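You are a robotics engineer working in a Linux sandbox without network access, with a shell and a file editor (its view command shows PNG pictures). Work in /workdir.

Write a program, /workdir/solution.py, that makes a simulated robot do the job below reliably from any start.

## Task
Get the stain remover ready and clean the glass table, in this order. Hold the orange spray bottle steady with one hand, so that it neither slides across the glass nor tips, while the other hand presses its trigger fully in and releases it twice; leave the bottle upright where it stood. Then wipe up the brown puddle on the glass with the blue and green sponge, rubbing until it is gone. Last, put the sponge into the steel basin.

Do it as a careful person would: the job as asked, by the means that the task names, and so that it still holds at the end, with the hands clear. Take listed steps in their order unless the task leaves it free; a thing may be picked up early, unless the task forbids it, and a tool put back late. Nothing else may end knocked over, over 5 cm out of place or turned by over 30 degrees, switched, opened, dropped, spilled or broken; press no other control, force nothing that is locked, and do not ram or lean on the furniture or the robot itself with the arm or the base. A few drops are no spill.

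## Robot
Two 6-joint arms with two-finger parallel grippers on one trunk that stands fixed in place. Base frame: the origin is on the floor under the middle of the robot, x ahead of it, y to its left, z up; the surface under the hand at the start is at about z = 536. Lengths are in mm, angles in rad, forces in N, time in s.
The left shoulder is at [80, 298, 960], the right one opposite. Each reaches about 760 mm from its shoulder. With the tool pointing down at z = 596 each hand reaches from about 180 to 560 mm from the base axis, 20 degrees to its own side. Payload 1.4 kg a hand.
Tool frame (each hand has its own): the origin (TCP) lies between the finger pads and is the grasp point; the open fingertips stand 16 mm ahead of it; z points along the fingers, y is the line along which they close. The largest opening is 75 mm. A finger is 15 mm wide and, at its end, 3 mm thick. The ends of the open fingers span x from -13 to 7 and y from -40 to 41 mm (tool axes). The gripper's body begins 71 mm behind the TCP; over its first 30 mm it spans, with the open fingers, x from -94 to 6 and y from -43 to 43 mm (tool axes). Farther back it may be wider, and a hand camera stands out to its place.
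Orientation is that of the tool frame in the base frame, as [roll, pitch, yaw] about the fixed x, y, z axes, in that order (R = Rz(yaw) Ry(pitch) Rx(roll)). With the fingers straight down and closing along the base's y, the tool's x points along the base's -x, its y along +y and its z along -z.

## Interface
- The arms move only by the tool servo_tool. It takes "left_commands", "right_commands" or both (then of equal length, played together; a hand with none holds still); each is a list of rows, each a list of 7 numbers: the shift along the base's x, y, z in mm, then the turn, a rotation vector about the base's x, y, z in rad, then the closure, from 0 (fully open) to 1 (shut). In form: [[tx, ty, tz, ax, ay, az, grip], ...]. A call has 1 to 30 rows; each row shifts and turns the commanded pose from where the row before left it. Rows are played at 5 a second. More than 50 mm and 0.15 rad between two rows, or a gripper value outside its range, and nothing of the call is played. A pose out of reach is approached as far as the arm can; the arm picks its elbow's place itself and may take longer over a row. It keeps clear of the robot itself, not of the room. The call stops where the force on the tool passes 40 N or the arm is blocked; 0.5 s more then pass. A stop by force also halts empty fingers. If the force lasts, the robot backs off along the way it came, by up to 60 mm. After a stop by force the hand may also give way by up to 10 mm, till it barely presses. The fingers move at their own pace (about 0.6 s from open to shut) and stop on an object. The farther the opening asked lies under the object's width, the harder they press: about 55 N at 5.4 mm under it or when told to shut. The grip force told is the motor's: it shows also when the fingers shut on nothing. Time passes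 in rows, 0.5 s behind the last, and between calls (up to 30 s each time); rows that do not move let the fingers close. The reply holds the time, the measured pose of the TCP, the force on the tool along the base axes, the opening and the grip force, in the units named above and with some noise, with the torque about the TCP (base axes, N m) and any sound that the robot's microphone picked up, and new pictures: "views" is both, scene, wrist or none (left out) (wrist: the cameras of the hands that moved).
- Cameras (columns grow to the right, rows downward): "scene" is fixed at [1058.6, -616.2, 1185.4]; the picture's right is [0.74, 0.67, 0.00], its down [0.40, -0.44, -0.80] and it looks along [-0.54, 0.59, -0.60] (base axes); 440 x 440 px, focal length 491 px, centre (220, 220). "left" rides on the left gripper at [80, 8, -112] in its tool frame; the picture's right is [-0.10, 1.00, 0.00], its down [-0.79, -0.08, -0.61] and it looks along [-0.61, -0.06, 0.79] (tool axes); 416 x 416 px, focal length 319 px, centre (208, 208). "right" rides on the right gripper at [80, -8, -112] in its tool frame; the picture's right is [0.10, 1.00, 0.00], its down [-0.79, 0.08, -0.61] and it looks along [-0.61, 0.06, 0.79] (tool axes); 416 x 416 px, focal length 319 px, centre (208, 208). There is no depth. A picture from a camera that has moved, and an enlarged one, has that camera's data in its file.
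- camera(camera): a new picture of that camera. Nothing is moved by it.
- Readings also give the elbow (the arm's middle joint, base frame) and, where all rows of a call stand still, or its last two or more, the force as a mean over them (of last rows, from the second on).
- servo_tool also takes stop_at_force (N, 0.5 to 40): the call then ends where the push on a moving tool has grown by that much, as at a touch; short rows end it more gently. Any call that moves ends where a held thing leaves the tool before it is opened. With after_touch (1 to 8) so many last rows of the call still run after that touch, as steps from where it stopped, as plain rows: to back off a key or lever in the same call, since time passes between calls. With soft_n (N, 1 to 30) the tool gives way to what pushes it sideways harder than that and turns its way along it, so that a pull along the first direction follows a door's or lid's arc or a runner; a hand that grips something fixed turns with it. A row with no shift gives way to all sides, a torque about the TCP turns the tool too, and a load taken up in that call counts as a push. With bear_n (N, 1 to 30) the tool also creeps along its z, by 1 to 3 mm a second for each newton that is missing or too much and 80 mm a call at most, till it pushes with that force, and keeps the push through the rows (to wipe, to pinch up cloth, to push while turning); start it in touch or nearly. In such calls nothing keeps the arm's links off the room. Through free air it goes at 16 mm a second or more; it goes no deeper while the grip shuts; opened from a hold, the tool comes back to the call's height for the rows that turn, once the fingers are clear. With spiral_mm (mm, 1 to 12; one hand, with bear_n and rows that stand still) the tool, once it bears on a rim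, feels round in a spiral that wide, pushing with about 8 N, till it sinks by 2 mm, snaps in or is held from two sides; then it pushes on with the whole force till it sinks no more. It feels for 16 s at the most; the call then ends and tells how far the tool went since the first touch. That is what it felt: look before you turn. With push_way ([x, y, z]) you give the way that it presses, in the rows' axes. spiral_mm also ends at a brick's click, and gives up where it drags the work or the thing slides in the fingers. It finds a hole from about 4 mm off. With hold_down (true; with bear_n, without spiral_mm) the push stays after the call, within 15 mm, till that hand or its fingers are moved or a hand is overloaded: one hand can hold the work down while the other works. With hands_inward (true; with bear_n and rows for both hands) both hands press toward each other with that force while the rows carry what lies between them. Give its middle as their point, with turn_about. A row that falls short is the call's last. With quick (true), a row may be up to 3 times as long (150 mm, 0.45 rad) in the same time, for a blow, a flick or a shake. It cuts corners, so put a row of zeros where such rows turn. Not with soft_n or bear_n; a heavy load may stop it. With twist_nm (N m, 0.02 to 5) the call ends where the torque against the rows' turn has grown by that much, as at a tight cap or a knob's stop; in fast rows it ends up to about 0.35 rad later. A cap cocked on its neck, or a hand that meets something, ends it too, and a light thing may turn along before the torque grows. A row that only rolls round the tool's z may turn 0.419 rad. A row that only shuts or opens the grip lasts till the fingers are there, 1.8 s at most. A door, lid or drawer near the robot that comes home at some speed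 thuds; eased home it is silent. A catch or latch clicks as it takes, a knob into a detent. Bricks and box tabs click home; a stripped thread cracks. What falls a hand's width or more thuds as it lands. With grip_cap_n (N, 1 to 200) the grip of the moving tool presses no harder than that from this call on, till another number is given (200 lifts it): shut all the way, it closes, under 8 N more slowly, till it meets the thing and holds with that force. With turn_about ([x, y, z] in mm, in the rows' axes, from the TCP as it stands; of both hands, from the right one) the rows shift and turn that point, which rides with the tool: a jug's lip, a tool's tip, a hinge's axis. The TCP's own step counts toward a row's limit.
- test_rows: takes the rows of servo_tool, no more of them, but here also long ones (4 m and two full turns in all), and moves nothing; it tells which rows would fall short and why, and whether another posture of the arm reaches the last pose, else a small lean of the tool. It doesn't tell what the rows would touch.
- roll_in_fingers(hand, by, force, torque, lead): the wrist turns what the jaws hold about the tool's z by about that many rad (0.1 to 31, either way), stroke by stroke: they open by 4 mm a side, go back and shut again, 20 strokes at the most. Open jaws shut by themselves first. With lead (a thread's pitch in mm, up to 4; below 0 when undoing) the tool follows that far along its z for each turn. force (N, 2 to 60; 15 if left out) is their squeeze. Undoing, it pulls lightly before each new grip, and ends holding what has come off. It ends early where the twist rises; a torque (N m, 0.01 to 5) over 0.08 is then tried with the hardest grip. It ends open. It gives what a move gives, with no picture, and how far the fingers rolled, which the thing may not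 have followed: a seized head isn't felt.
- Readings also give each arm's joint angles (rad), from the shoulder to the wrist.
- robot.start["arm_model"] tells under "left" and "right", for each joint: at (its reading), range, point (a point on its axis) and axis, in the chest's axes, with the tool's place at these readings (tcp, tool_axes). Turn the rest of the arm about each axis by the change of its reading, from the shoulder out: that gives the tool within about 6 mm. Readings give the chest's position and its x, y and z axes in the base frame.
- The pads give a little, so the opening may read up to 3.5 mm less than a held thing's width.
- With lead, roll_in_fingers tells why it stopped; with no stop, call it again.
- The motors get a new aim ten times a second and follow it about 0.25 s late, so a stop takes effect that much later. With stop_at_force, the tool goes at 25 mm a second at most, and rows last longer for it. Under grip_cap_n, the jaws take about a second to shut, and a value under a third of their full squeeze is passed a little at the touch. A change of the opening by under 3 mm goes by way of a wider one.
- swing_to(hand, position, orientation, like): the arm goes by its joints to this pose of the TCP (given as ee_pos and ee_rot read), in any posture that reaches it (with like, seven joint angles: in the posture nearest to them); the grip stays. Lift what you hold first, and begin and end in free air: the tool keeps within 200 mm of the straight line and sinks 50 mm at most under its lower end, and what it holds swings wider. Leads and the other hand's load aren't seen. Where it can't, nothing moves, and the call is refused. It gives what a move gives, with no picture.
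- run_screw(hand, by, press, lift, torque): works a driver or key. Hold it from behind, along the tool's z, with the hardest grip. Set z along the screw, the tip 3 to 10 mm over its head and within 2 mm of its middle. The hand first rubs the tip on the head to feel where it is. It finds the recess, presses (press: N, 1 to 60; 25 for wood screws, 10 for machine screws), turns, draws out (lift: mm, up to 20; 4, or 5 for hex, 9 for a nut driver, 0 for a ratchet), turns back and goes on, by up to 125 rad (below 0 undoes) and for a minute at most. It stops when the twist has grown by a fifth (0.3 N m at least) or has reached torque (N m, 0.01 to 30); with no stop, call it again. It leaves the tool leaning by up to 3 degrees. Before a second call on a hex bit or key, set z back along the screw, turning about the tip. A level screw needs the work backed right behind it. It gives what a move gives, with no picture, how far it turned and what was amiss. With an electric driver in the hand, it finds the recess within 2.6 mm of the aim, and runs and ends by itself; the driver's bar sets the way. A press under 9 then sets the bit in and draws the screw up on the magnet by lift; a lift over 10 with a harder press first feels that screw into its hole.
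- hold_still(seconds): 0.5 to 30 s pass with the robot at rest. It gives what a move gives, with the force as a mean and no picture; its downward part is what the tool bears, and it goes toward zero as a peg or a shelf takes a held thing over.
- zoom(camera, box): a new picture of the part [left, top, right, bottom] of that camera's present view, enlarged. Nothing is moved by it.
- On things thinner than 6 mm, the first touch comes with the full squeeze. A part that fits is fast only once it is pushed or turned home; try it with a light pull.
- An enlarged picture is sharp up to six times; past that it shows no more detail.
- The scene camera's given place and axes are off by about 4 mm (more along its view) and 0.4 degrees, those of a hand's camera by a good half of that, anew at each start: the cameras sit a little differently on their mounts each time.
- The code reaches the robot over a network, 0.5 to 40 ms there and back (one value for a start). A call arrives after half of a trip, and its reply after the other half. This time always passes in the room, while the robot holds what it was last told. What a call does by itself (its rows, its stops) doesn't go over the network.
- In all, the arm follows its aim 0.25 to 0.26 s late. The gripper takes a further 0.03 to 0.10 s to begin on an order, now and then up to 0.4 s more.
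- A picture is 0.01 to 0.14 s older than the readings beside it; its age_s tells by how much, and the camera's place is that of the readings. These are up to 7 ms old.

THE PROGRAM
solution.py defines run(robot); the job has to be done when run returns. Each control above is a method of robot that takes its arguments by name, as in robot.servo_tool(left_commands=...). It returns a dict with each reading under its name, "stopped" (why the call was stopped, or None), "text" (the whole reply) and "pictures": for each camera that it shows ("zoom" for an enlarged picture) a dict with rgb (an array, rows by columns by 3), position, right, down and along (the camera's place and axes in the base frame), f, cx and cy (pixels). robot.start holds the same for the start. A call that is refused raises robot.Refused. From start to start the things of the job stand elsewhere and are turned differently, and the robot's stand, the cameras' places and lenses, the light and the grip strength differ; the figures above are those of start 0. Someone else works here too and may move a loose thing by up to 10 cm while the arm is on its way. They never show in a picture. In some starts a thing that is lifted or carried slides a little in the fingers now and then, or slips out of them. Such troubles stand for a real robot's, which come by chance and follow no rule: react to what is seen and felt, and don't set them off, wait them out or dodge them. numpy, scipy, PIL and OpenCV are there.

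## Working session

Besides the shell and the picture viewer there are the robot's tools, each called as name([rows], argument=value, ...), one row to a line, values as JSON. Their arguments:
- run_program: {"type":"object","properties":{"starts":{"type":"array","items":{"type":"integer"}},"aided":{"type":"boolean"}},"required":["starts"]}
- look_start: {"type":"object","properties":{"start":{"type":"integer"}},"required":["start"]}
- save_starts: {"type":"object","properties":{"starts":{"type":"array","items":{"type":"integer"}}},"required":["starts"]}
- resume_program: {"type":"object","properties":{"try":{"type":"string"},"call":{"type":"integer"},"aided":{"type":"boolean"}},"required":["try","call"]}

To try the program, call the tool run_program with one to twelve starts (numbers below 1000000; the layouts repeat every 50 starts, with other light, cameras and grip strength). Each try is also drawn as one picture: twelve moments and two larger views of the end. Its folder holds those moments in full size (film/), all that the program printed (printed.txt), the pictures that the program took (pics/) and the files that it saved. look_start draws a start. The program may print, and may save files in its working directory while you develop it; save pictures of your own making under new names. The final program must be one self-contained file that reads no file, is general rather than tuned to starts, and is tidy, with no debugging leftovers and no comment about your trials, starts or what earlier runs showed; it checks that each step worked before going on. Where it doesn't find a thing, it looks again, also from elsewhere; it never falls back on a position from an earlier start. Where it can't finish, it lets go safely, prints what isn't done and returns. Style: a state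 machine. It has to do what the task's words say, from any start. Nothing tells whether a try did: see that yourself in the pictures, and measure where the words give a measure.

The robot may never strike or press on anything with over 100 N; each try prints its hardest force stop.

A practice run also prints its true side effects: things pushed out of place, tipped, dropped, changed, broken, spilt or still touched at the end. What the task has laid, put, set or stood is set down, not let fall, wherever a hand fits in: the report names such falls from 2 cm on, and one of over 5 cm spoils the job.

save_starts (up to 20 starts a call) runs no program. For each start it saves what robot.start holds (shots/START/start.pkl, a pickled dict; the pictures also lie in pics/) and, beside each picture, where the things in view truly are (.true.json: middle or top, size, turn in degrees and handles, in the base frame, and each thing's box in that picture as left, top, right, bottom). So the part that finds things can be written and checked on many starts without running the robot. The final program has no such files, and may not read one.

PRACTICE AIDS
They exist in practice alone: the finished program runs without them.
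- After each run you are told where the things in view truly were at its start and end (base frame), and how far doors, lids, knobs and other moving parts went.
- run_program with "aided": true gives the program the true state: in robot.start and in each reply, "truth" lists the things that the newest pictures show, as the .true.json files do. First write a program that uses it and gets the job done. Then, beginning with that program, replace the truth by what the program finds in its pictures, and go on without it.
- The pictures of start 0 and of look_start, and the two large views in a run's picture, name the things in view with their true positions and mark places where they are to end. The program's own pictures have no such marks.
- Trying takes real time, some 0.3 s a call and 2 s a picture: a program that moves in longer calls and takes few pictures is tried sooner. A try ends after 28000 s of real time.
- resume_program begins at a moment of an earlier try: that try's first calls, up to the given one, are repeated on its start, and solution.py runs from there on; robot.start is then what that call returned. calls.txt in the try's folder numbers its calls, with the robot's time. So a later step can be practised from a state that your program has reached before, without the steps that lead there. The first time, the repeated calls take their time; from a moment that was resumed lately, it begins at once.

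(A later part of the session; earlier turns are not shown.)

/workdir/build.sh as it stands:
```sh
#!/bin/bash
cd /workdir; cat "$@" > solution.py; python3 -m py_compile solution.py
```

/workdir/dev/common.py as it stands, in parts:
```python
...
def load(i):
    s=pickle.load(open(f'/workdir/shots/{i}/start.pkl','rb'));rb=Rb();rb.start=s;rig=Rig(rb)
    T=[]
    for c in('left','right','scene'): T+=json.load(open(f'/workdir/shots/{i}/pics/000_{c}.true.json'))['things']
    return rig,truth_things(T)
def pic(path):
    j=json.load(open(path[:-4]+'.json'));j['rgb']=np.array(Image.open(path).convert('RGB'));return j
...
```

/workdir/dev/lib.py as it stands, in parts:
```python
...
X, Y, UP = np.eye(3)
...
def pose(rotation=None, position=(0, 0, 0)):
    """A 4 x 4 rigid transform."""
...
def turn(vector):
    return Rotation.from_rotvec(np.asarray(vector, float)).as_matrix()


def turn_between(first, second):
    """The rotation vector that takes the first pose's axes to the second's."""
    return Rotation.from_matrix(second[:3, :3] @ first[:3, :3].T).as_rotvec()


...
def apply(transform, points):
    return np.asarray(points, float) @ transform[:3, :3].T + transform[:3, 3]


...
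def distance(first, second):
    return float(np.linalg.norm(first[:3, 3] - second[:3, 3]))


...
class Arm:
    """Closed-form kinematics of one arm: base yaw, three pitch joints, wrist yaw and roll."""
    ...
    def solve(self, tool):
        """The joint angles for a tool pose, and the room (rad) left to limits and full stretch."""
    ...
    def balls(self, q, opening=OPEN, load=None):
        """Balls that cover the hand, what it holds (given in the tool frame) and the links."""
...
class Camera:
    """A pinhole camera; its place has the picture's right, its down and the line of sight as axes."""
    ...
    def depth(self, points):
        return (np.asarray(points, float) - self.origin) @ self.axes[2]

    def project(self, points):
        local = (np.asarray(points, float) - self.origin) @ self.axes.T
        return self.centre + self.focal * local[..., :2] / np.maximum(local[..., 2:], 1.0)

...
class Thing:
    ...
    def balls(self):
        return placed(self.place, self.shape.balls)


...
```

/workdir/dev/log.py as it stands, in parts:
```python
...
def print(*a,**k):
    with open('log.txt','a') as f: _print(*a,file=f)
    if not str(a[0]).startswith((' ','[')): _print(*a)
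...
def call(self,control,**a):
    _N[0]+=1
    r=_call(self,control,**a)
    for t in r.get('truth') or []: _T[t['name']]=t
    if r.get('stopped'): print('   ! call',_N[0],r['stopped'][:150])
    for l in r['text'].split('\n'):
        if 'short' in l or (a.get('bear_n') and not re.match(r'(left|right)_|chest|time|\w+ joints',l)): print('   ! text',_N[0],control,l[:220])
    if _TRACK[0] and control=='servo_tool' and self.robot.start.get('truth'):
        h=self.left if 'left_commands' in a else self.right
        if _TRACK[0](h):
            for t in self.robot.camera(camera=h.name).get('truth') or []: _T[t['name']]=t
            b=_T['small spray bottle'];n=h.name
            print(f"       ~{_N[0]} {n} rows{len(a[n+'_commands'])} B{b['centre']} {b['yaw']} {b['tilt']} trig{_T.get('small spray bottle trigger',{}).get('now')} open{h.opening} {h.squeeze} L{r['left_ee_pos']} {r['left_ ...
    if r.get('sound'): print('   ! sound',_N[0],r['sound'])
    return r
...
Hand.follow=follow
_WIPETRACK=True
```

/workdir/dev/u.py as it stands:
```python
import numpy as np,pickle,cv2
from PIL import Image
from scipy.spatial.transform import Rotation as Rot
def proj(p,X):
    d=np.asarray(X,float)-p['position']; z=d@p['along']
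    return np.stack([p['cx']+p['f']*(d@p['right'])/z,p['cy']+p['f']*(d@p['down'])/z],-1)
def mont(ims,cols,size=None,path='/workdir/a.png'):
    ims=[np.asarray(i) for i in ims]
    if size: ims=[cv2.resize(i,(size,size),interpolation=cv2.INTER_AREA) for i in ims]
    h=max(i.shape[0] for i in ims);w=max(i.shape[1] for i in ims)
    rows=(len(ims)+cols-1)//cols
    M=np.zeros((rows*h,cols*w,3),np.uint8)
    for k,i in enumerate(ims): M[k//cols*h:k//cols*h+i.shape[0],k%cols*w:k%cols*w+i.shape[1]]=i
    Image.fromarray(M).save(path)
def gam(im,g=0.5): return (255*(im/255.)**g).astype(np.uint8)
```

```bash
cd /workdir; python3 - <<'E'
s=open('dev/log.py').read()
s=s.replace("    if r.get('sound')","""    if control=='servo_tool':
        for n in('left','right'):
            if n+'_commands' in a:
                rows=np.array(a[n+'_commands'])
                with open('moves.txt','a') as f: _print(_N[0],n,len(rows),'sum',rows[:,:3].sum(0),np.degrees(rows[:,3:6].sum(0)),'from',getattr(self,n).command[:3,3],'pos',r[n+'_ee_pos'],'rot',r[n+'_ee_rot'],'q',r[n+'_joint angles'],'F',r[n+'_contact_force'],r[n+'_opening'],r[n+'_grip_force'],r['stopped'] or '',file=f)
        if r.get('stopped') and 'left the tool' not in r['stopped']: self.robot.camera(camera='scene')
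    if r.get('sound')""")
s=s.replace("_WIPETRACK=True","_WIPETRACK=False")
open('dev/log.py','w').write(s)
E
./build.sh src/[0-9]* dev/log.py; grep -c "left the tool" runs/040_start21/log.txt; grep -v "fit \|rim \|left the tool\|wipe err" runs/040_start29/log.txt | cut -c1-200 | sed 's/  */ /g' | sed -n '/take_hold/,/Setback/p' | head -30;  grep "trigger\|B\[" runs/040_start22/log.txt | cut -c1-200 | sed 's/  */ /g' | head -24;  grep "trigger\|B\[\|home" runs/040_start25/log.txt | cut -c1-200 | sed 's/  */ /g' | head -16
```

```text
15
[16] t=32 take_hold
 home right [ 8.8 0. 212.8] z [-0.77, -0.0, -0.64] room0.35 gap63
 [19] see right orange [0.96, 0.96] c0.92 d[-0.8 2.4 3. ] r[ 1.3 -0.7 0.5] rel[ 49.8 -0.1 244. ] sh[ 7.5 -9.8 -2.9] tw[-1.8 1.5 2.7]
 [21] see right orange [0.96] c0.91 d[ 0.8 -2.9 0.3] r[ 0.1 0.1 -0.2] rel[ 41.8 -2.8 239.3] sh[ 7.5 -9.8 -2.9] tw[-1.8 1.5 2.7]
 [24] see right orange [0.95] c0.92 d[-1.1 0.4 -0.9] r[-0. -0.3 -0.4] rel[ 8. -0.5 213.3] sh[ 7.5 -9.8 -2.9] tw[-1.8 1.5 2.7]
 miss [-0.9 0.5 0.4] [-0.1 0.1 0.7]
 bottle [595.7 -37.4] err[ 8.3 -1.6] 1d basin [ 474. -238.] err[9. 2.] 0d sponge [515.5 188.5] err[9.5 2.5] -0d B[580.0, -32.0, 648.0] -27.0 0 holder right 23.9 51.4
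[26] t=42 reach_trigger
 [27] see left orange [0.68, 0.68] c0.64 d[ 0.2 -1.7 -0.1] r[-0.3 0.1 -0.2] rel[ 47.7 -103.3 118.5] sh[ 6.2 -2.3 4.4] tw[-0.9 -5.8 -1.6]
 home left [ 8.2 4.2 141.4] z [-0.47, 0.88, -0.07] (-1, 4, 28,-10) m 7.5 room0.21 gap16
 [31] see left orange [0.86, 0.87] c0.91 d[ 5.7 -1.2 -2. ] r[-3.7 -0.4 -1. ] rel[ 40.7 -43.3 148.7] sh[ 5.7 -0.4 5.2] tw[-0.6 -5.9 -1.5]
 [36] see left orange [0.89] c0.93 d[ 3.6 -0.3 0.5] r[-0.5 -0.3 -0.1] rel[ 30.1 -30.5 144.7] sh[ 5.7 -0.4 5.2] tw[-0.6 -5.9 -1.5]
 [40] see left orange [0.9] c0.93 d[ 2.9 0.2 -1.3] r[0.3 0.3 0.2] rel[ 20.9 -12.9 143.6] sh[ 5.7 -0.4 5.2] tw[-0.6 -5.9 -1.5]
 [47] see left orange [0.54] c0.82 d[ 4.6 -1.1 0.5] r[-0.2 -0.3 0. ] rel[ 12.8 4.8 139.7] sh[ 5.7 -0.4 5.2] tw[-0.6 -5.9 -1.5]
 [53] see left orange [0.85] c0.92 d[ 4.6 -4.5 -4.8] r[0.4 0.3 0.3] rel[ 13.3 2.2 146.7] sh[ 5.7 -0.4 5.2] tw[-0.6 -5.9 -1.5]
 [61] see left orange [0.27] c0.55 d[-0. -0. -0.] r[ 0. -0. 0.] rel[ 15.5 4. 127.9] sh[ 5.7 -0.4 5.2] tw[-0.6 -5.9 -1.5]
 B[582.0, -35.0, 648.0] -27.0 0
Setback while reaching for the trigger: the left hand does not see the orange thing where it was
[84] t=103 take_hold
 home left [ 8.2 0. 213.5] z [-0.64, -0.0, -0.77] room0.21 gap64
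 [87] see left orange [0.9, 0.9] c0.92 d[ 1.1 1. -4.8] r[-0.5 -0.2 -0.2] rel[ 44.8 3.5 257.5] sh[ 4.5 -6. 1. ] tw[-1.2 -3.4 -2.3]
 [89] see left orange [0.95] c0.93 d[-0.6 -0.8 -0.2] r[-0.2 0. -0. ] rel[ 33.7 -1.1 243.2] sh[ 4.5 -6. 1. ] tw[-1.2 -3.4 -2.3]
 [94] see left orange [0.95] c0.93 d[ 1.2 -0.6 0.4] r[-0.2 0. -0. ] rel[ 10. -0.6 213.5] sh[ 4.5 -6. 1. ] tw[-1.2 -3.4 -2.3]
 miss [ 1.3 0.6 -1.2] [0.4 0. 0.1]
 bottle [597.8 -40.2] err[ 8.4 -1.5] -0d basin [ 474. -238.] err[9. 2.] 0d sponge [515.5 188.5] err[9.5 2.5] -0d B[582.0, -35.0, 648.0] -27.0 0 holder left 23.7 51.1
[96] t=116 reach_trigger
 [97] see right orange [0.61, 0.61] c0.50 d[0.1 0. 0.1] r[ 0.2 -0.2 -1.1] rel[ 19.7 124. 128.8] sh[11.4 -4.6 -5.2] tw[-1.4 -0.8 0.4]
 home right [ 13.5 7.1 149.1] z [-0.24, -0.95, -0.21] (-1, 12, 14,-10) m 4.6 room0.27 gap14
 [101] see right orange [0.91, 0.91] c0.82 d[-1.9 1.2 0.5] r[0.6 0.4 0.6] rel[ 24.1 58.8 160.7] sh[13.2 -6.1 -4.8] tw[-1.5 -0.7 1.5]
 [105] see right orange [0.91] c0.83 d[ 2.1 -2.5 0.4] r[-0.1 -0. -0.1] rel[ 24.8 43.8 157.3] sh[13.2 -6.1 -4.8] tw[-1.5 -0.7 1.5]
 bottle [562.3 100.1] err[-4.2 -2.9] 0d basin [ 528. -286.] err[-7. -7.] 0d sponge [449.7 247.9] err[-5.3 -4.1] 0d B[562.0, 96.0, 648.0] 57.0 0
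 bottle [562.3 100.1] err[-4.2 -3.9] 0d basin [ 528. -286.] err[-7. -7.] 0d sponge [449.7 247.9] err[-5.3 -4.1] 0d B[562.0, 97.0, 649.0] 57.0 0 holder left 23.7 51.8
[29] t=42 reach_trigger
 B[562.0, 97.0, 649.0] 57.0 0
 trigger 48.8 41.0 61.2 49.4 20.0 [562.0, 97.0, 649.0]
 trigger 75.2 0.1 61.2 49.4 -0.0 [564.0, 100.0, 648.0]
 B[564.0, 100.0, 648.0] 56.0 0
 trigger 47.9 40.5 61.2 49.4 20.0 [564.0, 100.0, 648.0]
 trigger 75.3 0.1 61.2 49.4 -0.0 [565.0, 101.0, 649.0]
 B[565.0, 101.0, 649.0] 57.0 1
 bottle [562.3 100.1] err[-8.2 -6.9] 0d basin [ 528. -286.] err[-7. -7.] 0d sponge [449.7 247.9] err[-5.3 -4.1] 0d B[566.0, 100.0, 648.0] 57.0 0
 wipe err base[1.6 4.3 0.9] own[-0.8 4.5 1.1] yaw-4 dist 138 [95] handgap 76#26 B[566.0, 100.0, 648.0] 57.0 F[-3.8, -2.3, 7.3]
 wipe err base[ 3.8 10.6 -0.4] own[-2. 11. -0.8] yaw0 dist 162 [97] handgap 111#26 B[566.0, 100.0, 648.0] 57.0 F[-0.4, 4.6, 7.0]
 wipe err base[1.2 4.8 0.7] own[-1.3 4.7 0.9] yaw-4 dist 118 [99] handgap 55#26 B[566.0, 100.0, 648.0] 57.0 F[-4.9, -1.9, 6.6]
 wipe err base[ 4. 10.4 -0.6] own[-1.7 11. -1.1] yaw1 dist 141 [101] handgap 93#26 B[566.0, 100.0, 648.0] 57.0 F[0.3, 4.2, 6.8]
 wipe err base[1.3 4.6 0.1] own[-1.2 4.6 0.3] yaw-5 dist 93 [103] handgap 31#26 B[566.0, 100.0, 648.0] 57.0 F[-3.7, -2.2, 6.9]
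 wipe err base[ 4.2 11.8 -0.6] own[-2.1 12.3 -1.1] yaw1 dist 118 [105] handgap 72#26 B[566.0, 100.0, 648.0] 57.0 F[-0.7, 5.3, 7.1]
 wipe err base[ 0.8 5.6 -0.5] own[-2.1 5.3 -0.2] yaw-4 dist 85 [107] handgap 27#26 B[566.0, 101.0, 648.0] 58.0 F[1.8, -4.5, -0.7]
 wipe err base[ 4.5 11.9 -0.7] own[-1.9 12.6 -1.2] yaw1 dist 103 [109] handgap 60#13 B[566.0, 99.0, 648.0] 64.0 F[-2.7, 6.4, 7.9]
 B[566.0, 99.0, 648.0] 64.0 0 left 38.1 8.4 shift[-4.5 -3.8 -1.1] twist[-0.6 -2.3 1. ]
 bottle [564.9 103.6] err[-4.8 -2.8] 0d basin [ 528. -284.] err[-7. -5.] 0d sponge [ 528. -284.] err[ 2. -15.] -1d B[566.0, 99.0, 648.0] 64.0 0
 bottle [639.3 44.3] err[3.8 9. ] -0d basin [ 534. -198.] err[ 8. 14.] 0d sponge [576.5 247.5] err[4.5 7.5] 0d B[641.0, 29.0, 648.0] 131.0 0
 home left [-26.9 0. 207.1] z [0.98, 0.0, -0.17] room0.31 gap61
 bottle [639.3 44.3] err[3.8 9. ] -0d basin [ 534. -198.] err[ 8. 14.] 0d sponge [576.5 247.5] err[4.5 7.5] 0d B[641.0, 29.0, 648.0] 131.0 0 holder left 24.0 45.5
[36] t=52 reach_trigger
 home right [ 15.8 -9.4 149.1] z [-0.11, 0.93, -0.34] (-1, 20, 7, -0) m 3.3 room0.40 gap6
 B[642.0, 31.0, 649.0] 131.0 0
 trigger 51.4 45.0 61.9 51.5 20.0 [642.0, 30.0, 649.0]
 trigger 74.7 0.1 61.9 51.5 -0.0 [643.0, 31.0, 649.0]
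 B[646.0, 35.0, 649.0] 132.0 1
 trigger 50.9 43.9 61.9 51.5 20.0 [646.0, 35.0, 649.0]
 trigger 74.5 0.0 61.9 51.5 -0.0 [647.0, 36.0, 649.0]
 B[647.0, 36.0, 649.0] 132.0 1
 bottle [639.3 44.3] err[-2.1 4.1] -1d basin [ 534. -198.] err[ 8. 14.] 0d sponge [576.5 247.5] err[4.5 7.5] 0d B[647.0, 34.0, 648.0] 132.0 0
 home left [-6. 0. 22.4] z [0.5, 0.0, -0.87] room0.39 gap444
 wipe err base[ 1.5 -11.5 -1. ] own[ 4.7 -10.6 -1.6] yaw0 dist 197 [151] handgap 200#12 B[647.0, 34.0, 648.0] 132.0 F[-0.4, -3.1, 3.1]
 wipe err base[ 3.6 -1.1 -1.5] own[ 3.7 -0.3 -1.7] yaw-0 dist 187 [153] handgap 193#12 B[647.0, 34.0, 648.0] 132.0 F[1.0, 3.6, -0.2]
```

run_program(starts=[21], aided=true)

```text
start 21: the program ran to its end; ended at 717 s after 457 calls; force stops 0; side effects: spray tipped; spray was pushed out of place; picture: runs/041_start21/film.png
truly, at the start (base frame, mm): small spray bottle middle [410.0, -121.0, 648.0], turned 152.0 degrees; small spray bottle trigger middle [437.0, -135.0, 716.0], turned to -0.0 degrees (shut 0.0, open 20.0); sponge middle [626.0, 228.0, 552.0]; steel basin middle [676.0, -208.0, 575.0], turned 2.0 degrees
truly, at the end (base frame, mm): small spray bottle middle [341.0, -314.0, 558.0], turned 172.0 degrees; small spray bottle trigger middle [362.0, -385.0, 553.0], turned to -0.0 degrees (shut 0.0, open 20.0); sponge middle [514.0, 8.0, 552.0]; steel basin middle [676.0, -208.0, 575.0], turned 2.0 degrees
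truly, parts that move: small spray bottle trigger turns from 0 (shut) to 20 (open) degrees: -0 at the start, -0 to 20 on the way, -0 at the end
Setback while picking up the sponge: the right hand does not see the blue-green thing where it was
Setback while finding the things: the bottle is not to be seen
Setback while finding the things: the bottle is not to be seen
Setback while finding the things: the bottle is not to be seen
Setback while finding the things: the bottle is not to be seen
Setback while finding the things: the bottle is not to be seen
Setback while finding the things: the bottle is not to be seen
Setback while finding the things: the bottle is not to be seen
Setback while finding the things: the bottle is not to be seen
Setback while finding the things: the bottle is not to be seen
Setback while finding the things: the bottle is not to be seen
Setback while finding the things: the bottle is not to be seen
Not done: the sponge is not in the basin.
```

```bash
cd /workdir; grep -v "fit \|rim \|left the tool\|wipe err" runs/041_start21/log.txt | cut -c1-220 | sed 's/  */ /g' | sed -n '/inspect/,/survey/p'; awk '$2=="right" && $1>110 && $1<175' runs/041_start21/moves.txt | sed 's/  */ /g' | cut -c1-330 | head -24
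```

```text
[115] t=174 inspect
 stains 0 
[116] t=174 pick
 [119] see right blue-green [0.28, 0.93] c0.85 d[ -6. -24.8 -13.6] r[-2.5 7.9 0. ] rel[ 97.5 -12.4 121.3] sh[0. 0. 0.] tw[0. 0. 0.]
 home right [ 6. 0. 22.4] z [-0.5, 0.0, -0.87] room0.03 gap267
 [122] see right blue-green [0.94, 0.94] c0.89 d[ 0.2 2. -3.1] r[ 0.8 0.5 -0. ] rel[31.1 2.8 67.6] sh[-9. 20.1 5.3] tw[ 2.5 -7.9 -0. ]
 [124] see right blue-green [0.95] c0.89 d[ 0.9 1.7 -0.7] r[0.1 0. 0. ] rel[22.7 0.8 53.9] sh[-9. 20.1 5.3] tw[ 2.5 -7.9 -0. ]
 [132] see right blue-green [0.19] c0.33 d[-0.8 0.5 -3. ] r[-0. 0.4 0.1] rel[ 2.1 -6.4 26.9] sh[-9. 20.1 5.3] tw[ 2.5 -7.9 -0. ]
 left 75.2 0.0 shift[0. 0. 0.] twist[0. 0. 0.]
Setback while picking up the sponge: the right hand does not see the blue-green thing where it was
 ! call 135 stopped in row 6 (right hand): the arm was blocked; the commanded pose is now the measured one
[137] t=204 survey
118 right 20 sum [ 91.3 344.8 -258.2] [ -6.9 -20.5 -22.3] from [ 328.2 -329.8 901.7] pos [424.9, 17.7, 652.0] rot [-3.129, 0.346, 2.73] q [0.747, 1.229, 0.0, 1.229, 0.552, 1.892, 1.14] F [0.1, -0.1, 1.9] 75.0 0.1 
121 right 6 sum [ 59.3 -39.3 -53.1] [-5.5 -1.3 1.1] from [419.6 14.9 643.7] pos [480.4, -21.4, 595.5] rot [-3.038, 0.408, 2.782] q [0.646, 1.508, 0.0, 0.883, 0.614, 1.97, 1.0] F [-8.5, -6.8, 5.7] 75.0 0.0 
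123 right 3 sum [ 6.7 -0.5 -15.8] [ 1. 0.6 -0.2] from [478.8 -24.7 590.4] pos [489.7, -21.1, 581.1] rot [-3.048, 0.405, 2.766] q [0.634, 1.6, 0.0, 0.744, 0.656, 1.963, 1.0] F [-3.8, -1.8, 3.7] 75.0 0.1 
125 right 5 sum [ 16.8 -4.6 -31.4] [ 0.8 -0.8 0.3] from [485.9 -25. 574.7] pos [494.7, -34.7, 535.5] rot [-3.028, 0.389, 2.785] q [0.606, 1.852, 0.0, 0.405, 0.752, 1.955, 0.958] F [1.0, 3.3, -3.0] 75.0 0.1 
126 right 1 sum [ 8.7 8. 15.6] [ 1. -1.3 0. ] from [499.6 -32.1 539.2] pos [511.9, -22.1, 558.6] rot [-3.086, 0.42, 2.761] q [0.604, 1.784, 0.0, 0.45, 0.714, 1.95, 0.958] F [6.8, 5.1, -5.5] 75.0 0.1 
127 right 1 sum [ -9. -6.8 -13.9] [-1.1 1.3 -0.1] from [510.4 -22.5 557.8] pos [499.1, -30.5, 542.7] rot [-3.044, 0.394, 2.78] q [0.606, 1.84, 0.0, 0.4, 0.756, 1.95, 0.958] F [-2.9, -2.5, 2.3] 75.0 0.1 
128 right 1 sum [11.3 8.2 16. ] [ 1.1 -1.6 0.1] from [499.6 -30.6 541.7] pos [501.4, -29.1, 543.6] rot [-3.047, 0.394, 2.779] q [0.604, 1.881, 0.0, 0.305, 0.805, 1.95, 0.958] F [0.6, 1.0, -5.1] 75.0 0.0 
129 right 1 sum [-1.9 -1.5 -1.5] [-0.1 0.3 0. ] from [510.3 -22.8 556.3] pos [522.2, -14.7, 568.3] rot [-3.119, 0.438, 2.749] q [0.604, 1.794, 0.0, 0.389, 0.728, 1.95, 0.958] F [3.3, 1.7, -1.5] 75.0 0.0 
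130 right 1 sum [-15.8 -10.8 -19.8] [-1.7 2.5 -0.1] from [513.7 -20.6 560.8] pos [517.8, -18.7, 556.0] rot [-3.11, 0.435, 2.751] q [0.604, 1.812, 0.0, 0.405, 0.703, 1.95, 0.96] F [3.6, 3.8, -0.7] 75.0 0.0 
131 right 1 sum [-4.2 -1.3 -1.6] [-0.6 0.7 0.1] from [501.4 -29. 542.6] pos [510.4, -21.9, 550.9] rot [-3.086, 0.419, 2.758] q [0.606, 1.836, 0.0, 0.374, 0.742, 1.951, 0.965] F [4.5, 2.9, -0.1] 75.0 0.0 
133 right 1 sum [11.8 7.2 9.7] [ 1.5 -2. -0.4] from [498.6 -29.1 541.2] pos [509.3, -22.2, 553.2] rot [-3.077, 0.412, 2.76] q [0.607, 1.862, 0.0, 0.305, 0.794, 1.95, 0.969] F [-0.8, -0.4, 3.5] 75.0 0.0 
134 right 3 sum [0. 0. 0.] [0. 0. 0.] from [510.4 -21.9 550.9] pos [514.5, -18.8, 557.6] rot [-3.094, 0.424, 2.751] q [0.606, 1.855, 0.0, 0.304, 0.784, 1.95, 0.969] F [-0.4, -0.1, 1.8] 75.0 0.1 
135 right 6 sum [-18.7 17.4 60.5] [ 0.7 -1.1 -0.3] from [510.4 -21.9 550.9] pos [504.9, 4.5, 625.1] rot [3.107, 0.451, 2.715] q [0.649, 1.44, 0.0, 0.906, 0.536, 1.946, 1.018] F [-5.5, -4.5, 4.3] 74.9 0.0 stopped in row 6 (right hand): the arm was blocked; the commanded pose is now the measured one
137 right 17 sum [-177.2 -334.8 276.4] [ 4.4 27.1 22. ] from [504.9 4.5 625.1] pos [312.9, -337.8, 882.2] rot [-3.094, -0.036, -3.117] q [-0.096, 0.206, 0.0, 2.004, 0.962, 1.621, -0.12] F [2.1, 0.6, -1.5] 75.0 0.2 
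143 right 15 sum [ -3.5 173.6 -58.8] [ 11.9 -14.2 68.1] from [ 322.6 -332.6 896.2] pos [312.8, -167.7, 828.6] rot [-3.108, 0.286, -1.934] q [0.487, 0.14, 0.0, 2.302, 0.459, 1.408, -0.698] F [3.8, 1.6, -0.6] 75.0 0.1 
146 right 16 sum [ 13.5 -169.8 63.6] [-10.2 15. -69.2] from [ 317. -161.4 835.1] pos [324.4, -332.4, 892.8] rot [-3.122, -0.013, -3.131] q [-0.093, 0.211, 0.0, 1.946, 0.995, 1.59, -0.103] F [0.6, 1.2, -0.6] 75.0 0.1 
148 right 10 sum [-89.4 11.7 -60.8] [ 6. -17.8 33.7] from [ 328.8 -331.9 896.6] pos [236.6, -323.2, 832.9] rot [-3.121, 0.291, -2.544] q [-0.138, -0.3, 0.0, 2.677, 0.531, 1.393, -0.71] F [4.0, 0.2, -0.1] 75.0 0.1 
151 right 11 sum [92.3 -8.4 63.9] [ -5.3 17.6 -33.7] from [ 238.4 -321.1 834.8] pos [326.0, -332.5, 896.4] rot [-3.138, -0.005, -3.136] q [-0.103, 0.208, 0.0, 1.934, 1.005, 1.574, -0.106] F [-5.6, 0.4, -0.7] 75.0 0.2 
153 right 12 sum [ 70. 251.6 -65.5] [ 0.7 0.3 73.5] from [ 329.5 -330.3 897.7] pos [397.8, -82.2, 832.0] rot [3.138, -0.007, -1.866] q [0.639, 0.749, 0.0, 1.393, 1.009, 1.573, -0.637] F [-6.6, -5.4, 0.6] 75.0 0.1 
156 right 12 sum [ -70.7 -251.2 70.6] [ 0.2 -0.8 -73.9] from [398.6 -79.4 830.9] pos [330.8, -331.5, 899.0] rot [-3.129, 0.009, 3.142] q [-0.094, 0.206, 0.0, 1.922, 1.004, 1.581, -0.093] F [3.1, 0.1, -0.7] 75.0 0.0 
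158 right 9 sum [ -8.8 91.9 -64.3] [ 8.2 -16.1 53.6] from [ 328.1 -330.8 901.2] pos [318.6, -241.4, 834.9] rot [-3.133, 0.297, -2.211] q [0.211, 0.058, 0.0, 2.363, 0.489, 1.382, -0.696] F [3.9, -1.4, -0.6] 75.0 0.1 
161 right 9 sum [ 11.5 -91.8 62.1] [ -8.6 16.8 -53.6] from [ 318.9 -239.4 836.6] pos [328.9, -330.2, 899.5] rot [3.14, -0.002, 3.141] q [-0.096, 0.211, 0.0, 1.916, 1.018, 1.569, -0.096] F [-6.2, 1.7, -1.1] 75.0 0.1 
172 right 19 sum [-91.2 171.7 -62.2] [ 11.8 -14.9 78.4] from [ 330.2 -331.2 898.6] pos [240.8, -160.2, 836.6] rot [-3.137, 0.297, -1.782] q [0.642, -0.084, 0.0, 2.494, 0.501, 1.381, -0.695] F [4.2, 2.1, 0.5] 75.0 0.2 
```

```bash
cd /workdir/dev; cat > terr.py <<'E'
from common import *
import glob,os
np.set_printoptions(precision=1)
out={}
for run in sorted(glob.glob('../runs/03[349]_start*')+glob.glob('../runs/040_start*')):
    s=int(run.split('start')[1]);rig,T=load(s)
    for f in sorted(glob.glob(run+'/see_*.pkl')):
        d=pickle.load(open(f,'rb'))
        if d['truth'] is None or d['score']<0.85: continue
        tr=d['truth'];fit=d['fit']
        if d['tint']!='orange' and fit[:3,0]@tr[:3,0]<0: tr=tr@pose(turn(np.pi*UP))
        true=tr@np.linalg.inv(fit)@d['tool']
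        if distance(true,d['reported'])>45: continue
        out.setdefault((s,d['hand']),[]).append(dict(run=run[8:11],n=f[-7:-4],tint=d['tint'],true=true,rep=d['reported'],q=d['q'],score=d['score']))
pickle.dump(out,open('/tmp/errs.pkl','wb'))
for key in ((21,'right'),(21,'left'),(22,'left'),(0,'left'),(26,'left')):
    rig,_=load(key[0]);arm=getattr(rig,key[1]).arm;print(key);prev=None
    for o in out[key]:
        if prev is not None and distance(prev,o['rep'])<70: continue
        prev=o['rep'];tw=turn_between(o['rep'],o['true'])
        print(' ',o['run'],o['n'],o['tint'][:4],o['rep'][:3,3].round(),'tcp',(o['true']-o['rep'])[:3,3],'wrist',apply(o['true'],Arm.WRIST)-apply(o['rep'],Arm.WRIST),'tw',np.degrees(tw),'own',np.degrees(o['rep'][:3,:3].T@tw),'dq',np.degrees(arm.solve(o['true'])[0]-o['q']))
E
OMP_NUM_THREADS=1 python3 terr.py
```

```text
(21, 'right')
  040 016 oran [346. -98. 852.] tcp [-1.6 10.1 -2.7] wrist [-22.5   8.1   3.5] tw [ 0.9 -7.5  0.6] own [-4.3 -6.2 -1. ] dq [ 2.7 -5.4  7.6 -9.4  2.6  2.2]
  040 019 oran [ 398. -124.  807.] tcp [-2.6 12.7  0.7] wrist [-26.6  11.    3.9] tw [ 0.7 -8.1  0.6] own [-4.4 -6.8  0.2] dq [  3.1  -5.8   9.1 -10.5   3.1   2.4]
  040 147 blue [429.  16. 650.] tcp [-5.7 17.3  5.3] wrist [-29.1  10.    2.1] tw [ 2.4 -7.9  0.3] own [-5.1 -6.3  1.7] dq [  3.3  -4.4   9.7 -11.8   4.2   2.4]
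  040 150 blue [483. -22. 596.] tcp [-6.1 15.1  7.5] wrist [-30.6   9.8   4. ] tw [ 1.8 -8.3  0.1] own [-4.2 -7.   2.4] dq [  3.1  -7.2  15.8 -15.3   4.3   2.4]
(21, 'left')
  040 013 oran [410.  -8. 755.] tcp [-5.2  2.  -3.3] wrist [-7.1  2.1 -0.3] tw [-0.3 -3.1 -0.1] own [ 0.9 -1.2  2.7] dq [ 0.1 -1.8  4.5 -5.6  0.8 -0.1]
  040 072 blue [555. 157. 639.] tcp [-0.9  0.9 -1. ] wrist [-6.1 -1.2 -2.6] tw [ 0.9 -1.7 -0.5] own [ 1.2 -1.6  0.1] dq [ 0.4 -0.9  3.  -3.6  1.3 -0.5]
  040 077 blue [607. 204. 590.] tcp [-1.7 -0.3  0.4] wrist [-7.3 -3.1 -2.5] tw [ 1.2 -1.9 -0.6] own [ 1.3 -2.   0.2] dq [ 0.6 -1.7  4.8 -5.   1.6 -0.8]
(22, 'left')
  040 016 oran [474.  10. 826.] tcp [ 1.4  2.5 -1.6] wrist [ 3.3  5.9 -1.9] tw [-1.1  0.7  0.7] own [-0.   1.3 -0.8] dq [-0.8 -0.1  0.7 -0.6 -1.3 -0. ]
  040 019 oran [545.  71. 797.] tcp [ 0.1  0.9 -3.9] wrist [ 0.9  2.9 -3.3] tw [-0.8  0.2  0.3] own [ 0.1  0.7 -0.4] dq [-0.3 -1.1  3.  -2.1 -0.8 -0. ]
  040 076 blue [433. 246. 649.] tcp [ 0.8  0.4 -2.4] wrist [-4.7  1.4 -0.6] tw [-0.1 -1.9  0.7] own [ 0.9 -1.7 -0.7] dq [-0.1 -1.1  2.8 -3.5 -0.   0.6]
  040 083 blue [451. 249. 558.] tcp [ 2.6  2.3 -1.1] wrist [-4.3  4.6  0.5] tw [-0.7 -2.3  0.5] own [ 1.5 -1.9 -0.5] dq [-0.6 -1.3  3.3 -4.4 -0.5 -0. ]
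  040 126 oran [399. 160. 837.] tcp [-2.4 -3.9 -2.3] wrist [-3.1  0.3 -1.8] tw [-0.9 -0.4  2.1] own [ 0.7 -0.7 -2.1] dq [ 0.1 -0.7  1.5 -1.6 -0.7  2.2]
(0, 'left')
  033 014 oran [533. 276. 751.] tcp [ 3.8 -2.1 -3.2] wrist [ 6.1 -1.6 -3. ] tw [-0.2  1.2 -0.6] own [-1.  -0.  -0.9] dq [ 0.4  2.3 -4.4  3.7  0.2 -0.5]
  033 051 oran [577. 172. 699.] tcp [ 3.2 -2.3 -5.2] wrist [ 4.7 -2.3 -3.2] tw [ 0.4  1.5 -0.3] own [-0.8 -0.7 -1.2] dq [ 0.3  2.2 -4.4  4.   0.5 -0.3]
  033 081 blue [477. 267. 670.] tcp [-1.1  0.4 -1.7] wrist [-2.5 -1.7 -1.1] tw [ 0.9 -0.4  0.7] own [-0.5 -0.8 -0.7] dq [ 0.2 -0.4  1.1 -1.1  0.9  0.9]
  033 087 blue [499. 294. 594.] tcp [ 0.5 -2.8 -2. ] wrist [-1.7 -6.4 -1.7] tw [ 1.3 -0.7  0.7] own [-0.8 -1.3 -0.6] dq [ 0.8 -0.1  0.8 -1.3  1.5  1.3]
  033 124 oran [319. 239. 836.] tcp [-3.8 11.9  1.2] wrist [-4.9  8.3  1.2] tw [ 0.9 -0.3 -1.2] own [-1.  -0.1  1.2] dq [-1.3 -1.4  1.6 -0.3  1.  -2.5]
  039 014 oran [558. 245. 740.] tcp [ 2.6 -2.6 -3.3] wrist [ 3.9 -2.6 -2.3] tw [ 0.2  1.2 -0.2] own [-0.7 -0.4 -1. ] dq [ 0.4  1.8 -3.4  2.1  0.4  0.7]
  039 055 oran [578. 173. 700.] tcp [ 3.7 -2.  -4.5] wrist [ 4.8 -2.1 -2.5] tw [ 0.4  1.5 -0.1] own [-0.7 -0.7 -1.2] dq [ 0.3  2.1 -4.3  3.6  0.5  0.1]
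  039 079 blue [478. 266. 673.] tcp [-1.1 -0.1 -2.3] wrist [-3.6 -3.  -1.4] tw [ 1.1 -0.8  0.7] own [-0.5 -1.3 -0.8] dq [ 0.4 -0.6  1.7 -1.8  1.2  1.1]
  039 082 blue [499. 289. 611.] tcp [ 0.2 -3.1 -1.7] wrist [-2.1 -6.6 -1.3] tw [ 1.2 -0.7  0.6] own [-0.7 -1.3 -0.5] dq [ 0.8 -0.2  1.  -1.4  1.4  1.3]
  039 132 oran [319. 239. 835.] tcp [-2.6 11.3  1.2] wrist [-3.2  7.4  1.1] tw [ 1.  -0.1 -1.3] own [-1.   0.1  1.3] dq [-1.2 -1.   1.1  0.   1.  -2.5]
  040 014 oran [532. 276. 751.] tcp [ 3.8 -2.1 -2.9] wrist [ 5.9 -1.7 -2.4] tw [-0.1  1.1 -0.6] own [-1.  -0.1 -0.8] dq [ 0.4  2.1 -4.   3.3  0.3 -0.3]
  040 054 oran [577. 172. 699.] tcp [ 3.1 -2.5 -5.1] wrist [ 4.8 -2.4 -3.8] tw [ 0.2  1.5 -0.4] own [-0.9 -0.4 -1.2] dq [ 0.3  2.3 -4.5  4.   0.3 -0.3]
  040 089 blue [462. 255. 662.] tcp [-0.6 -0.3 -3. ] wrist [-2.2 -3.4 -2.8] tw [ 1.1 -0.5  0.8] own [-0.7 -1.1 -0.7] dq [ 0.5  0.2  0.6 -1.   1.3  1.2]
  040 095 blue [495. 290. 594.] tcp [ 0.4 -0.6 -2.8] wrist [-0.4 -4.2 -3. ] tw [ 1.1 -0.3  0.9] own [-1.  -0.9 -0.6] dq [ 0.6  0.5 -0.2 -0.3  1.5  1.1]
(26, 'left')
  034 022 oran [472. 163. 787.] tcp [-3.1 -4.9  2.4] wrist [-12.5  -5.1   3.1] tw [ 0.2 -3.3  1.9] own [-3.  -1.9 -1.4] dq [ 1.1 -3.3  5.4 -5.5  1.6  2.9]
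  034 088 blue [418. 359. 649.] tcp [ 1.3 -0.1 -3.6] wrist [-9.6 -2.1  0.2] tw [ 1.2 -3.7  1.4] own [-0.3 -3.9 -1.5] dq [ 0.1 -2.3  5.4 -7.   0.5  1.6]
  034 096 blue [438. 356. 560.] tcp [ 0.6  1.1 -3.3] wrist [-15.3  -1.1   1.8] tw [ 1.3 -5.4  1.6] own [-0.2 -5.6 -1.6] dq [ -0.2  -4.    9.8 -11.4   0.4   1.5]
  034 129 oran [240. 239. 838.] tcp [ 8.7 -3.6 -1. ] wrist [ 0.3 -1.8  1. ] tw [-0.4 -3.   1.1] own [-0.6 -2.9 -1.1] dq [ 0.4 -0.8  0.5 -2.7  0.7  1.5]
  034 134 blue [394. -36. 649.] tcp [ 0.3 -5.8 -0.4] wrist [-9.5 -3.9  0.6] tw [-0.4 -2.8  2. ] own [ 2.8 -1.1 -1.8] dq [ 1.1 -1.7  3.7 -4.8  1.6  3.1]
  034 143 blue [405. -20. 557.] tcp [-2.1 -5.  -1.1] wrist [-15.   -4.    0.9] tw [-0.1 -4.1  1.6] own [ 3.6 -2.  -1.6] dq [ 1.5 -3.5  8.1 -8.   2.3  3.1]
  034 183 blue [346. 154. 686.] tcp [-1.4 -6.9  0.4] wrist [-7.6 -1.6  1.7] tw [-2.2 -2.8  1.3] own [-2.4 -2.1 -2.1] dq [ 1.  -1.2  2.5 -4.3  0.2  2.4]
  034 186 blue [373. 128. 606.] tcp [-3.  -6.5 -2.8] wrist [-12.4  -0.5   0.1] tw [-2.2 -4.3  1.6] own [-4.  -2.1 -2.5] dq [ 1.2 -2.   5.3 -7.6  0.6  3. ]
  039 025 oran [471. 164. 788.] tcp [-2.9 -4.7  2.9] wrist [-12.5  -4.5   3.7] tw [ 0.1 -3.3  1.9] own [-2.9 -2.  -1.4] dq [ 1.1 -3.4  5.5 -5.5  1.5  2.8]
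  039 083 blue [415. 360. 649.] tcp [ 0.9 -1.3 -3.8] wrist [-11.1  -4.5   0.4] tw [ 1.6 -4.2  1.3] own [-0.5 -4.4 -1.4] dq [ 0.4 -2.7  6.3 -7.9  0.7  1.7]
  039 091 blue [439. 356. 561.] tcp [ 0.4  1.3 -3.2] wrist [-15.7  -1.5   2. ] tw [ 1.5 -5.5  1.7] own [-0.4 -5.7 -1.6] dq [ -0.1  -4.2  10.2 -11.7   0.6   1.6]
  039 153 blue [394. -32. 652.] tcp [ 1.  -6.2 -0.2] wrist [-8.2 -3.9  0.5] tw [-0.5 -2.6  1.9] own [ 2.7 -0.8 -1.7] dq [ 1.  -1.4  3.2 -4.4  1.3  2.9]
  039 164 blue [404. -17. 557.] tcp [-0.8 -4.8 -1.2] wrist [-13.4  -4.3   0.8] tw [ 0.1 -4.   1.6] own [ 3.4 -2.1 -1.6] dq [ 1.4 -3.   6.9 -7.1  2.4  3.1]
  039 212 blue [389. -26. 650.] tcp [ 1.1 -7.  -0.6] wrist [-8.2 -6.2  0.8] tw [ 0.  -2.8  1.7] own [ 2.5 -1.4 -1.4] dq [ 1.3 -1.1  2.4 -3.7  1.8  2.9]
  039 219 blue [402. -14. 558.] tcp [-1.2 -5.9 -0.5] wrist [-13.9  -5.2   1.5] tw [-0.  -4.1  1.2] own [ 3.5 -2.1 -1.3] dq [ 1.6 -3.   6.8 -7.1  2.4  2.9]
  039 266 blue [395. -24. 648.] tcp [ 1.4 -6.5 -0.7] wrist [-7.8 -5.2  0.5] tw [-0.2 -2.8  1.5] own [ 2.6 -1.2 -1.3] dq [ 1.1 -1.2  2.7 -4.1  1.6  2.6]
  039 273 blue [406. -12. 557.] tcp [-1.2 -5.8 -0.2] wrist [-13.5  -5.3   1.8] tw [-0.  -4.   1.1] own [ 3.4 -2.  -1.1] dq [ 1.5 -3.   6.8 -7.   2.3  2.7]
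  039 314 oran [240. 239. 838.] tcp [ 6.7 -2.9  0.1] wrist [-2.2 -1.1  2.2] tw [-0.4 -3.1  1. ] own [-0.6 -3.1 -1. ] dq [ 0.4 -1.5  1.  -2.5  0.7  1.5]
  039 319 blue [391. -24. 648.] tcp [ 1.1 -6.8 -0.3] wrist [-6.9 -5.9  0.8] tw [ 0.  -2.2  2. ] own [ 2.1 -1.1 -1.8] dq [ 1.1 -0.9  1.9 -3.   1.4  3.1]
  039 332 blue [401.  -9. 557.] tcp [-0.7 -5.9  0. ] wrist [-13.7  -5.3   2.1] tw [ 0.1 -4.1  1.7] own [ 3.5 -2.2 -1.7] dq [ 1.5 -3.   6.6 -6.9  2.4  3.3]
  040 022 oran [471. 163. 787.] tcp [-2.9 -2.7  2.7] wrist [-12.6  -2.1   3.5] tw [-0.  -3.4  2.2] own [-3.  -2.2 -1.7] dq [ 0.8 -3.6  6.  -5.8  1.5  2.9]
  040 081 blue [350. 347. 652.] tcp [ 0.8 -0.7  1.8] wrist [-14.7  -3.3  -0.5] tw [ 0.7 -5.3  1.4] own [-0.1 -5.3 -1.5] dq [  0.2   0.2   4.8 -10.3   0.5   1.5]
  040 084 blue [413. 354. 601.] tcp [0.6 1.1 5.1] wrist [-15.4  -0.5   1.5] tw [ 0.2 -5.6  1.8] own [-0.1 -5.5 -2. ] dq [ -0.3  -0.3   5.1 -10.3   0.1   1.6]
  040 151 oran [241. 241. 837.] tcp [ 8.1 -5.1 -1.2] wrist [-0.1 -3.4  0.8] tw [-0.2 -2.9  1.5] own [-0.7 -2.8 -1.5] dq [ 0.8 -0.7  0.5 -2.6  0.7  2.3]
  040 204 blue [389. -27. 650.] tcp [ 0.5 -7.4 -0.3] wrist [-8.5 -6.8  1. ] tw [ 0.1 -2.6  1.9] own [ 2.4 -1.4 -1.7] dq [ 1.3 -1.1  2.3 -3.4  1.8  3.2]
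  040 211 blue [401. -12. 558.] tcp [-1.5 -5.5 -0.4] wrist [-14.1  -4.7   1.5] tw [-0.  -4.   1.6] own [ 3.4 -2.1 -1.6] dq [ 1.5 -3.   6.9 -7.1  2.3  3.2]
  040 234 oran [400. 160. 836.] tcp [ 2.6 -5.8 -0.4] wrist [ 0.8 -2.8  1.3] tw [ 0.1 -1.2  2.2] own [ 0.1 -1.1 -2.3] dq [ 0.3  0.  -0.5 -0.6 -0.2  2.5]
```

```bash
cd /workdir/dev; ls ../runs/041_start21/pics | grep -A1 -B1 "^13[3-9]" | tr '\n' ' '; cat > t21.py <<'E'
from common import *
import glob
rig,T=load(21);h=rig.right
f=sorted(glob.glob('../runs/041_start21/pics/13[5-7]_scene.png'))[0];p=pic(f);c=Camera(p)
R=pose(Rotation.from_euler('xyz',[3.107,0.451,2.715]).as_matrix(),[504.9,4.5,625.1]);Tt=pose(turn(np.radians([1.8,-8.3,.1]))@R[:3,:3],R[:3,3]+[-6,15,7])
ims=[]
for tool in(R,Tt):
    im=cv2.resize(gam(p['rgb'],.6),None,fx=2.5,fy=2.5,interpolation=cv2.INTER_CUBIC)
    for *m,r in h.arm.balls(h.arm.solve(tool)[0]):
        m=np.array(m)+[-5,1,0];cv2.circle(im,tuple((2.5*c.project(m)).astype(int).tolist()),int(2.5*r*c.focal/c.depth(m)),(0,255,255),1)
    ims.append(im[:750,50:750])
Image.fromarray(np.hstack(ims)).save('../a.png')
E
python3 t21.py
```

```text
132_scene.png 133_zoom.json 133_zoom.png 134_zoom.json 134_zoom.png 138_right.json 138_right.png 141_right.json Traceback (most recent call last):
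  File "/workdir/dev/t21.py", line 4, in <module>
    f=sorted(glob.glob('../runs/041_start21/pics/13[5-7]_scene.png'))[0];p=pic(f);c=Camera(p)
      ~~~~~~~~~~~~~~~~~~~~~~~~~~~~~~~~~~~~~~~~~~~~~~~~~~~~~~~~~~~~~~~^^^
IndexError: list index out of range
```

View /workdir/a.png

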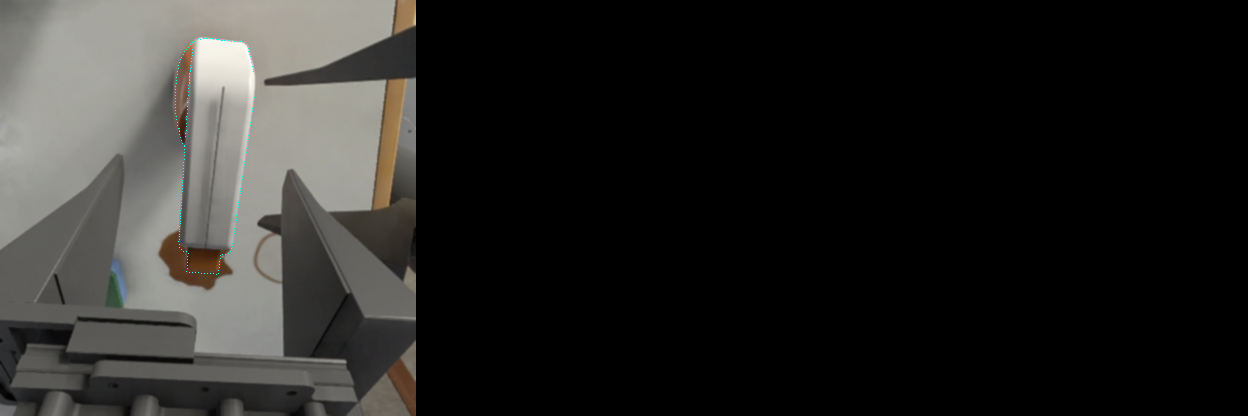

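```bash
cd /workdir/dev; ls ../runs/041_start21/pics | grep "^1[23].*png" | tr '\n' ' '; sed -i 's/13\[5-7\]_scene/1[23][0-9]_scene/' t21.py; sed -i "s/f=sorted(\(.*\))\[0\];/f=sorted(\1)[-2];print(f);/" t21.py; python3 t21.py
```

```text
123_left.png 132_scene.png 133_zoom.png 134_zoom.png 138_right.png Traceback (most recent call last):
  File "/workdir/dev/t21.py", line 4, in <module>
    f=sorted(glob.glob('../runs/041_start21/pics/1[23][0-9]_scene.png'))[-2];print(f);p=pic(f);c=Camera(p)
      ~~~~~~~~~~~~~~~~~~~~~~~~~~~~~~~~~~~~~~~~~~~~~~~~~~~~~~~~~~~~~~~~~~^^^^
IndexError: list index out of range
```

View /workdir/a.png

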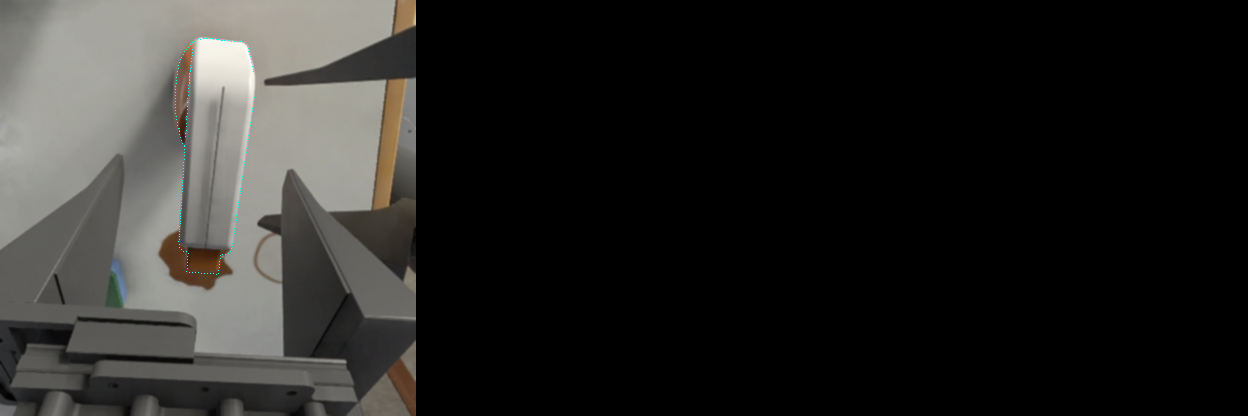

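```bash
cd /workdir/dev; ls ../runs/041_start21/pics | grep "^\(09\|1[01]\).*png" | tr '\n' ' '; sed -n '130,142p' ../runs/041_start21/calls.txt | tr '\n' ';'; cat ../runs/041_start21/pics/132_scene.json | head -c 600
```

```text
090_left.png 094_left.png 096_left.png 102_left.png 106_scene.png 107_zoom.png 108_zoom.png 130 195.0 s servo_tool;131 195.7 s servo_tool;132 195.7 s camera;133 196.5 s servo_tool;134 197.6 s servo_tool;135 199.8 s servo_tool;136 199.8 s camera;137 199.9 s test_rows;138 203.8 s servo_tool;139 203.8 s camera;140 203.9 s zoom;141 204.8 s zoom;142 205.8 s zoom;{"position": [1117.9, 187.2, 1368.3], "right": [-0.3697, 0.9291, 0.0], "down": [0.685, 0.2726, -0.6756], "along": [-0.6277, -0.2498, -0.7373], "f": 466.4, "cx": 220.0, "cy": 220.0, "age_s": 0.043}
```

```bash
cd /workdir/dev; ls ../runs/041_start21/film; awk '$2=="right" && $1<45' ../runs/041_start21/moves.txt | tail -2 | sed 's/  */ /g' | cut -c1-260; grep -n "home\|^\[" ../runs/041_start21/log.txt | head -8; python3 -c "
from PIL import Image;import glob
print([Image.open(f).size for f in sorted(glob.glob('../runs/041_start21/film/*'))[:3]])"
```

```text
00_0s.png
01_33s.png
02_68s.png
03_100s.png
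04_160s.png
05_229s.png
06_295s.png
07_438s.png
08_489s.png
09_562s.png
10_663s.png
11_717s.png
25 right 1 sum [-0.1 1.5 0.3] [0. 0. 0.1] from [ 407.9 -132.4 749.3] pos [409.0, -129.9, 749.5] rot [-3.071, 0.056, 2.651] q [0.403, 0.831, 0.0, 1.6, 0.733, 1.66, 0.897] F [1.3, 0.5, 0.5] 74.7 0.1 
26 right 7 sum [0. 0. 0.] [0. 0. 0.] from [ 407.8 -130.9 749.6] pos [408.9, -130.3, 749.4] rot [-3.069, 0.056, 2.649] q [0.401, 0.831, 0.0, 1.6, 0.733, 1.66, 0.897] F [0.7, 0.7, 0.3] 23.8 52.6 
1:[0] t=0 survey
8:[10] t=4 aim
11:[16] t=31 take_hold
12:     home right [  4.1   0.  214.5] z [0.17, 0.0, -0.98]  room0.80 gap31
18:[26] t=42 reach_trigger
20:     home left [ 13.4   1.5 170.3] z [0.11, -0.91, -0.41] (+1, 24, -7, 20) m 6.8 room0.25 gap26
29:[48] t=57 pump
35:[58] t=65 pump
[(640, 400), (640, 400), (640, 400)]
```

```bash
cd /workdir/dev; cat > t21.py <<'E'
from common import *
rig,T=load(21);h=rig.right;c=rig.camera
rgb=np.array(Image.open('../runs/041_start21/film/02_68s.png').convert('RGB'))[:,120:520]
R=pose(Rotation.from_euler('xyz',[-3.069,0.056,2.649]).as_matrix(),[408.9,-130.3,749.4]);Tt=pose(turn(np.radians([.7,-8.1,.6]))@R[:3,:3],R[:3,3]+[-2.6,12.7,.7])
ims=[]
for tool in(R,Tt):
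    im=cv2.resize(gam(rgb,.55),None,fx=4.4,fy=4.4,interpolation=cv2.INTER_CUBIC)
    for *m,r in h.arm.balls(h.arm.solve(tool)[0],24):
        m=np.array(m)+[-5,1,0];cv2.circle(im,tuple((4*c.project(m)).astype(int).tolist()),int(4*r*c.focal/c.depth(m)),(0,255,255),1)
    ims.append(im[:800,450:1100])
Image.fromarray(np.hstack(ims)).save('../a.png')
E
python3 t21.py
```

```text
(no output)
```

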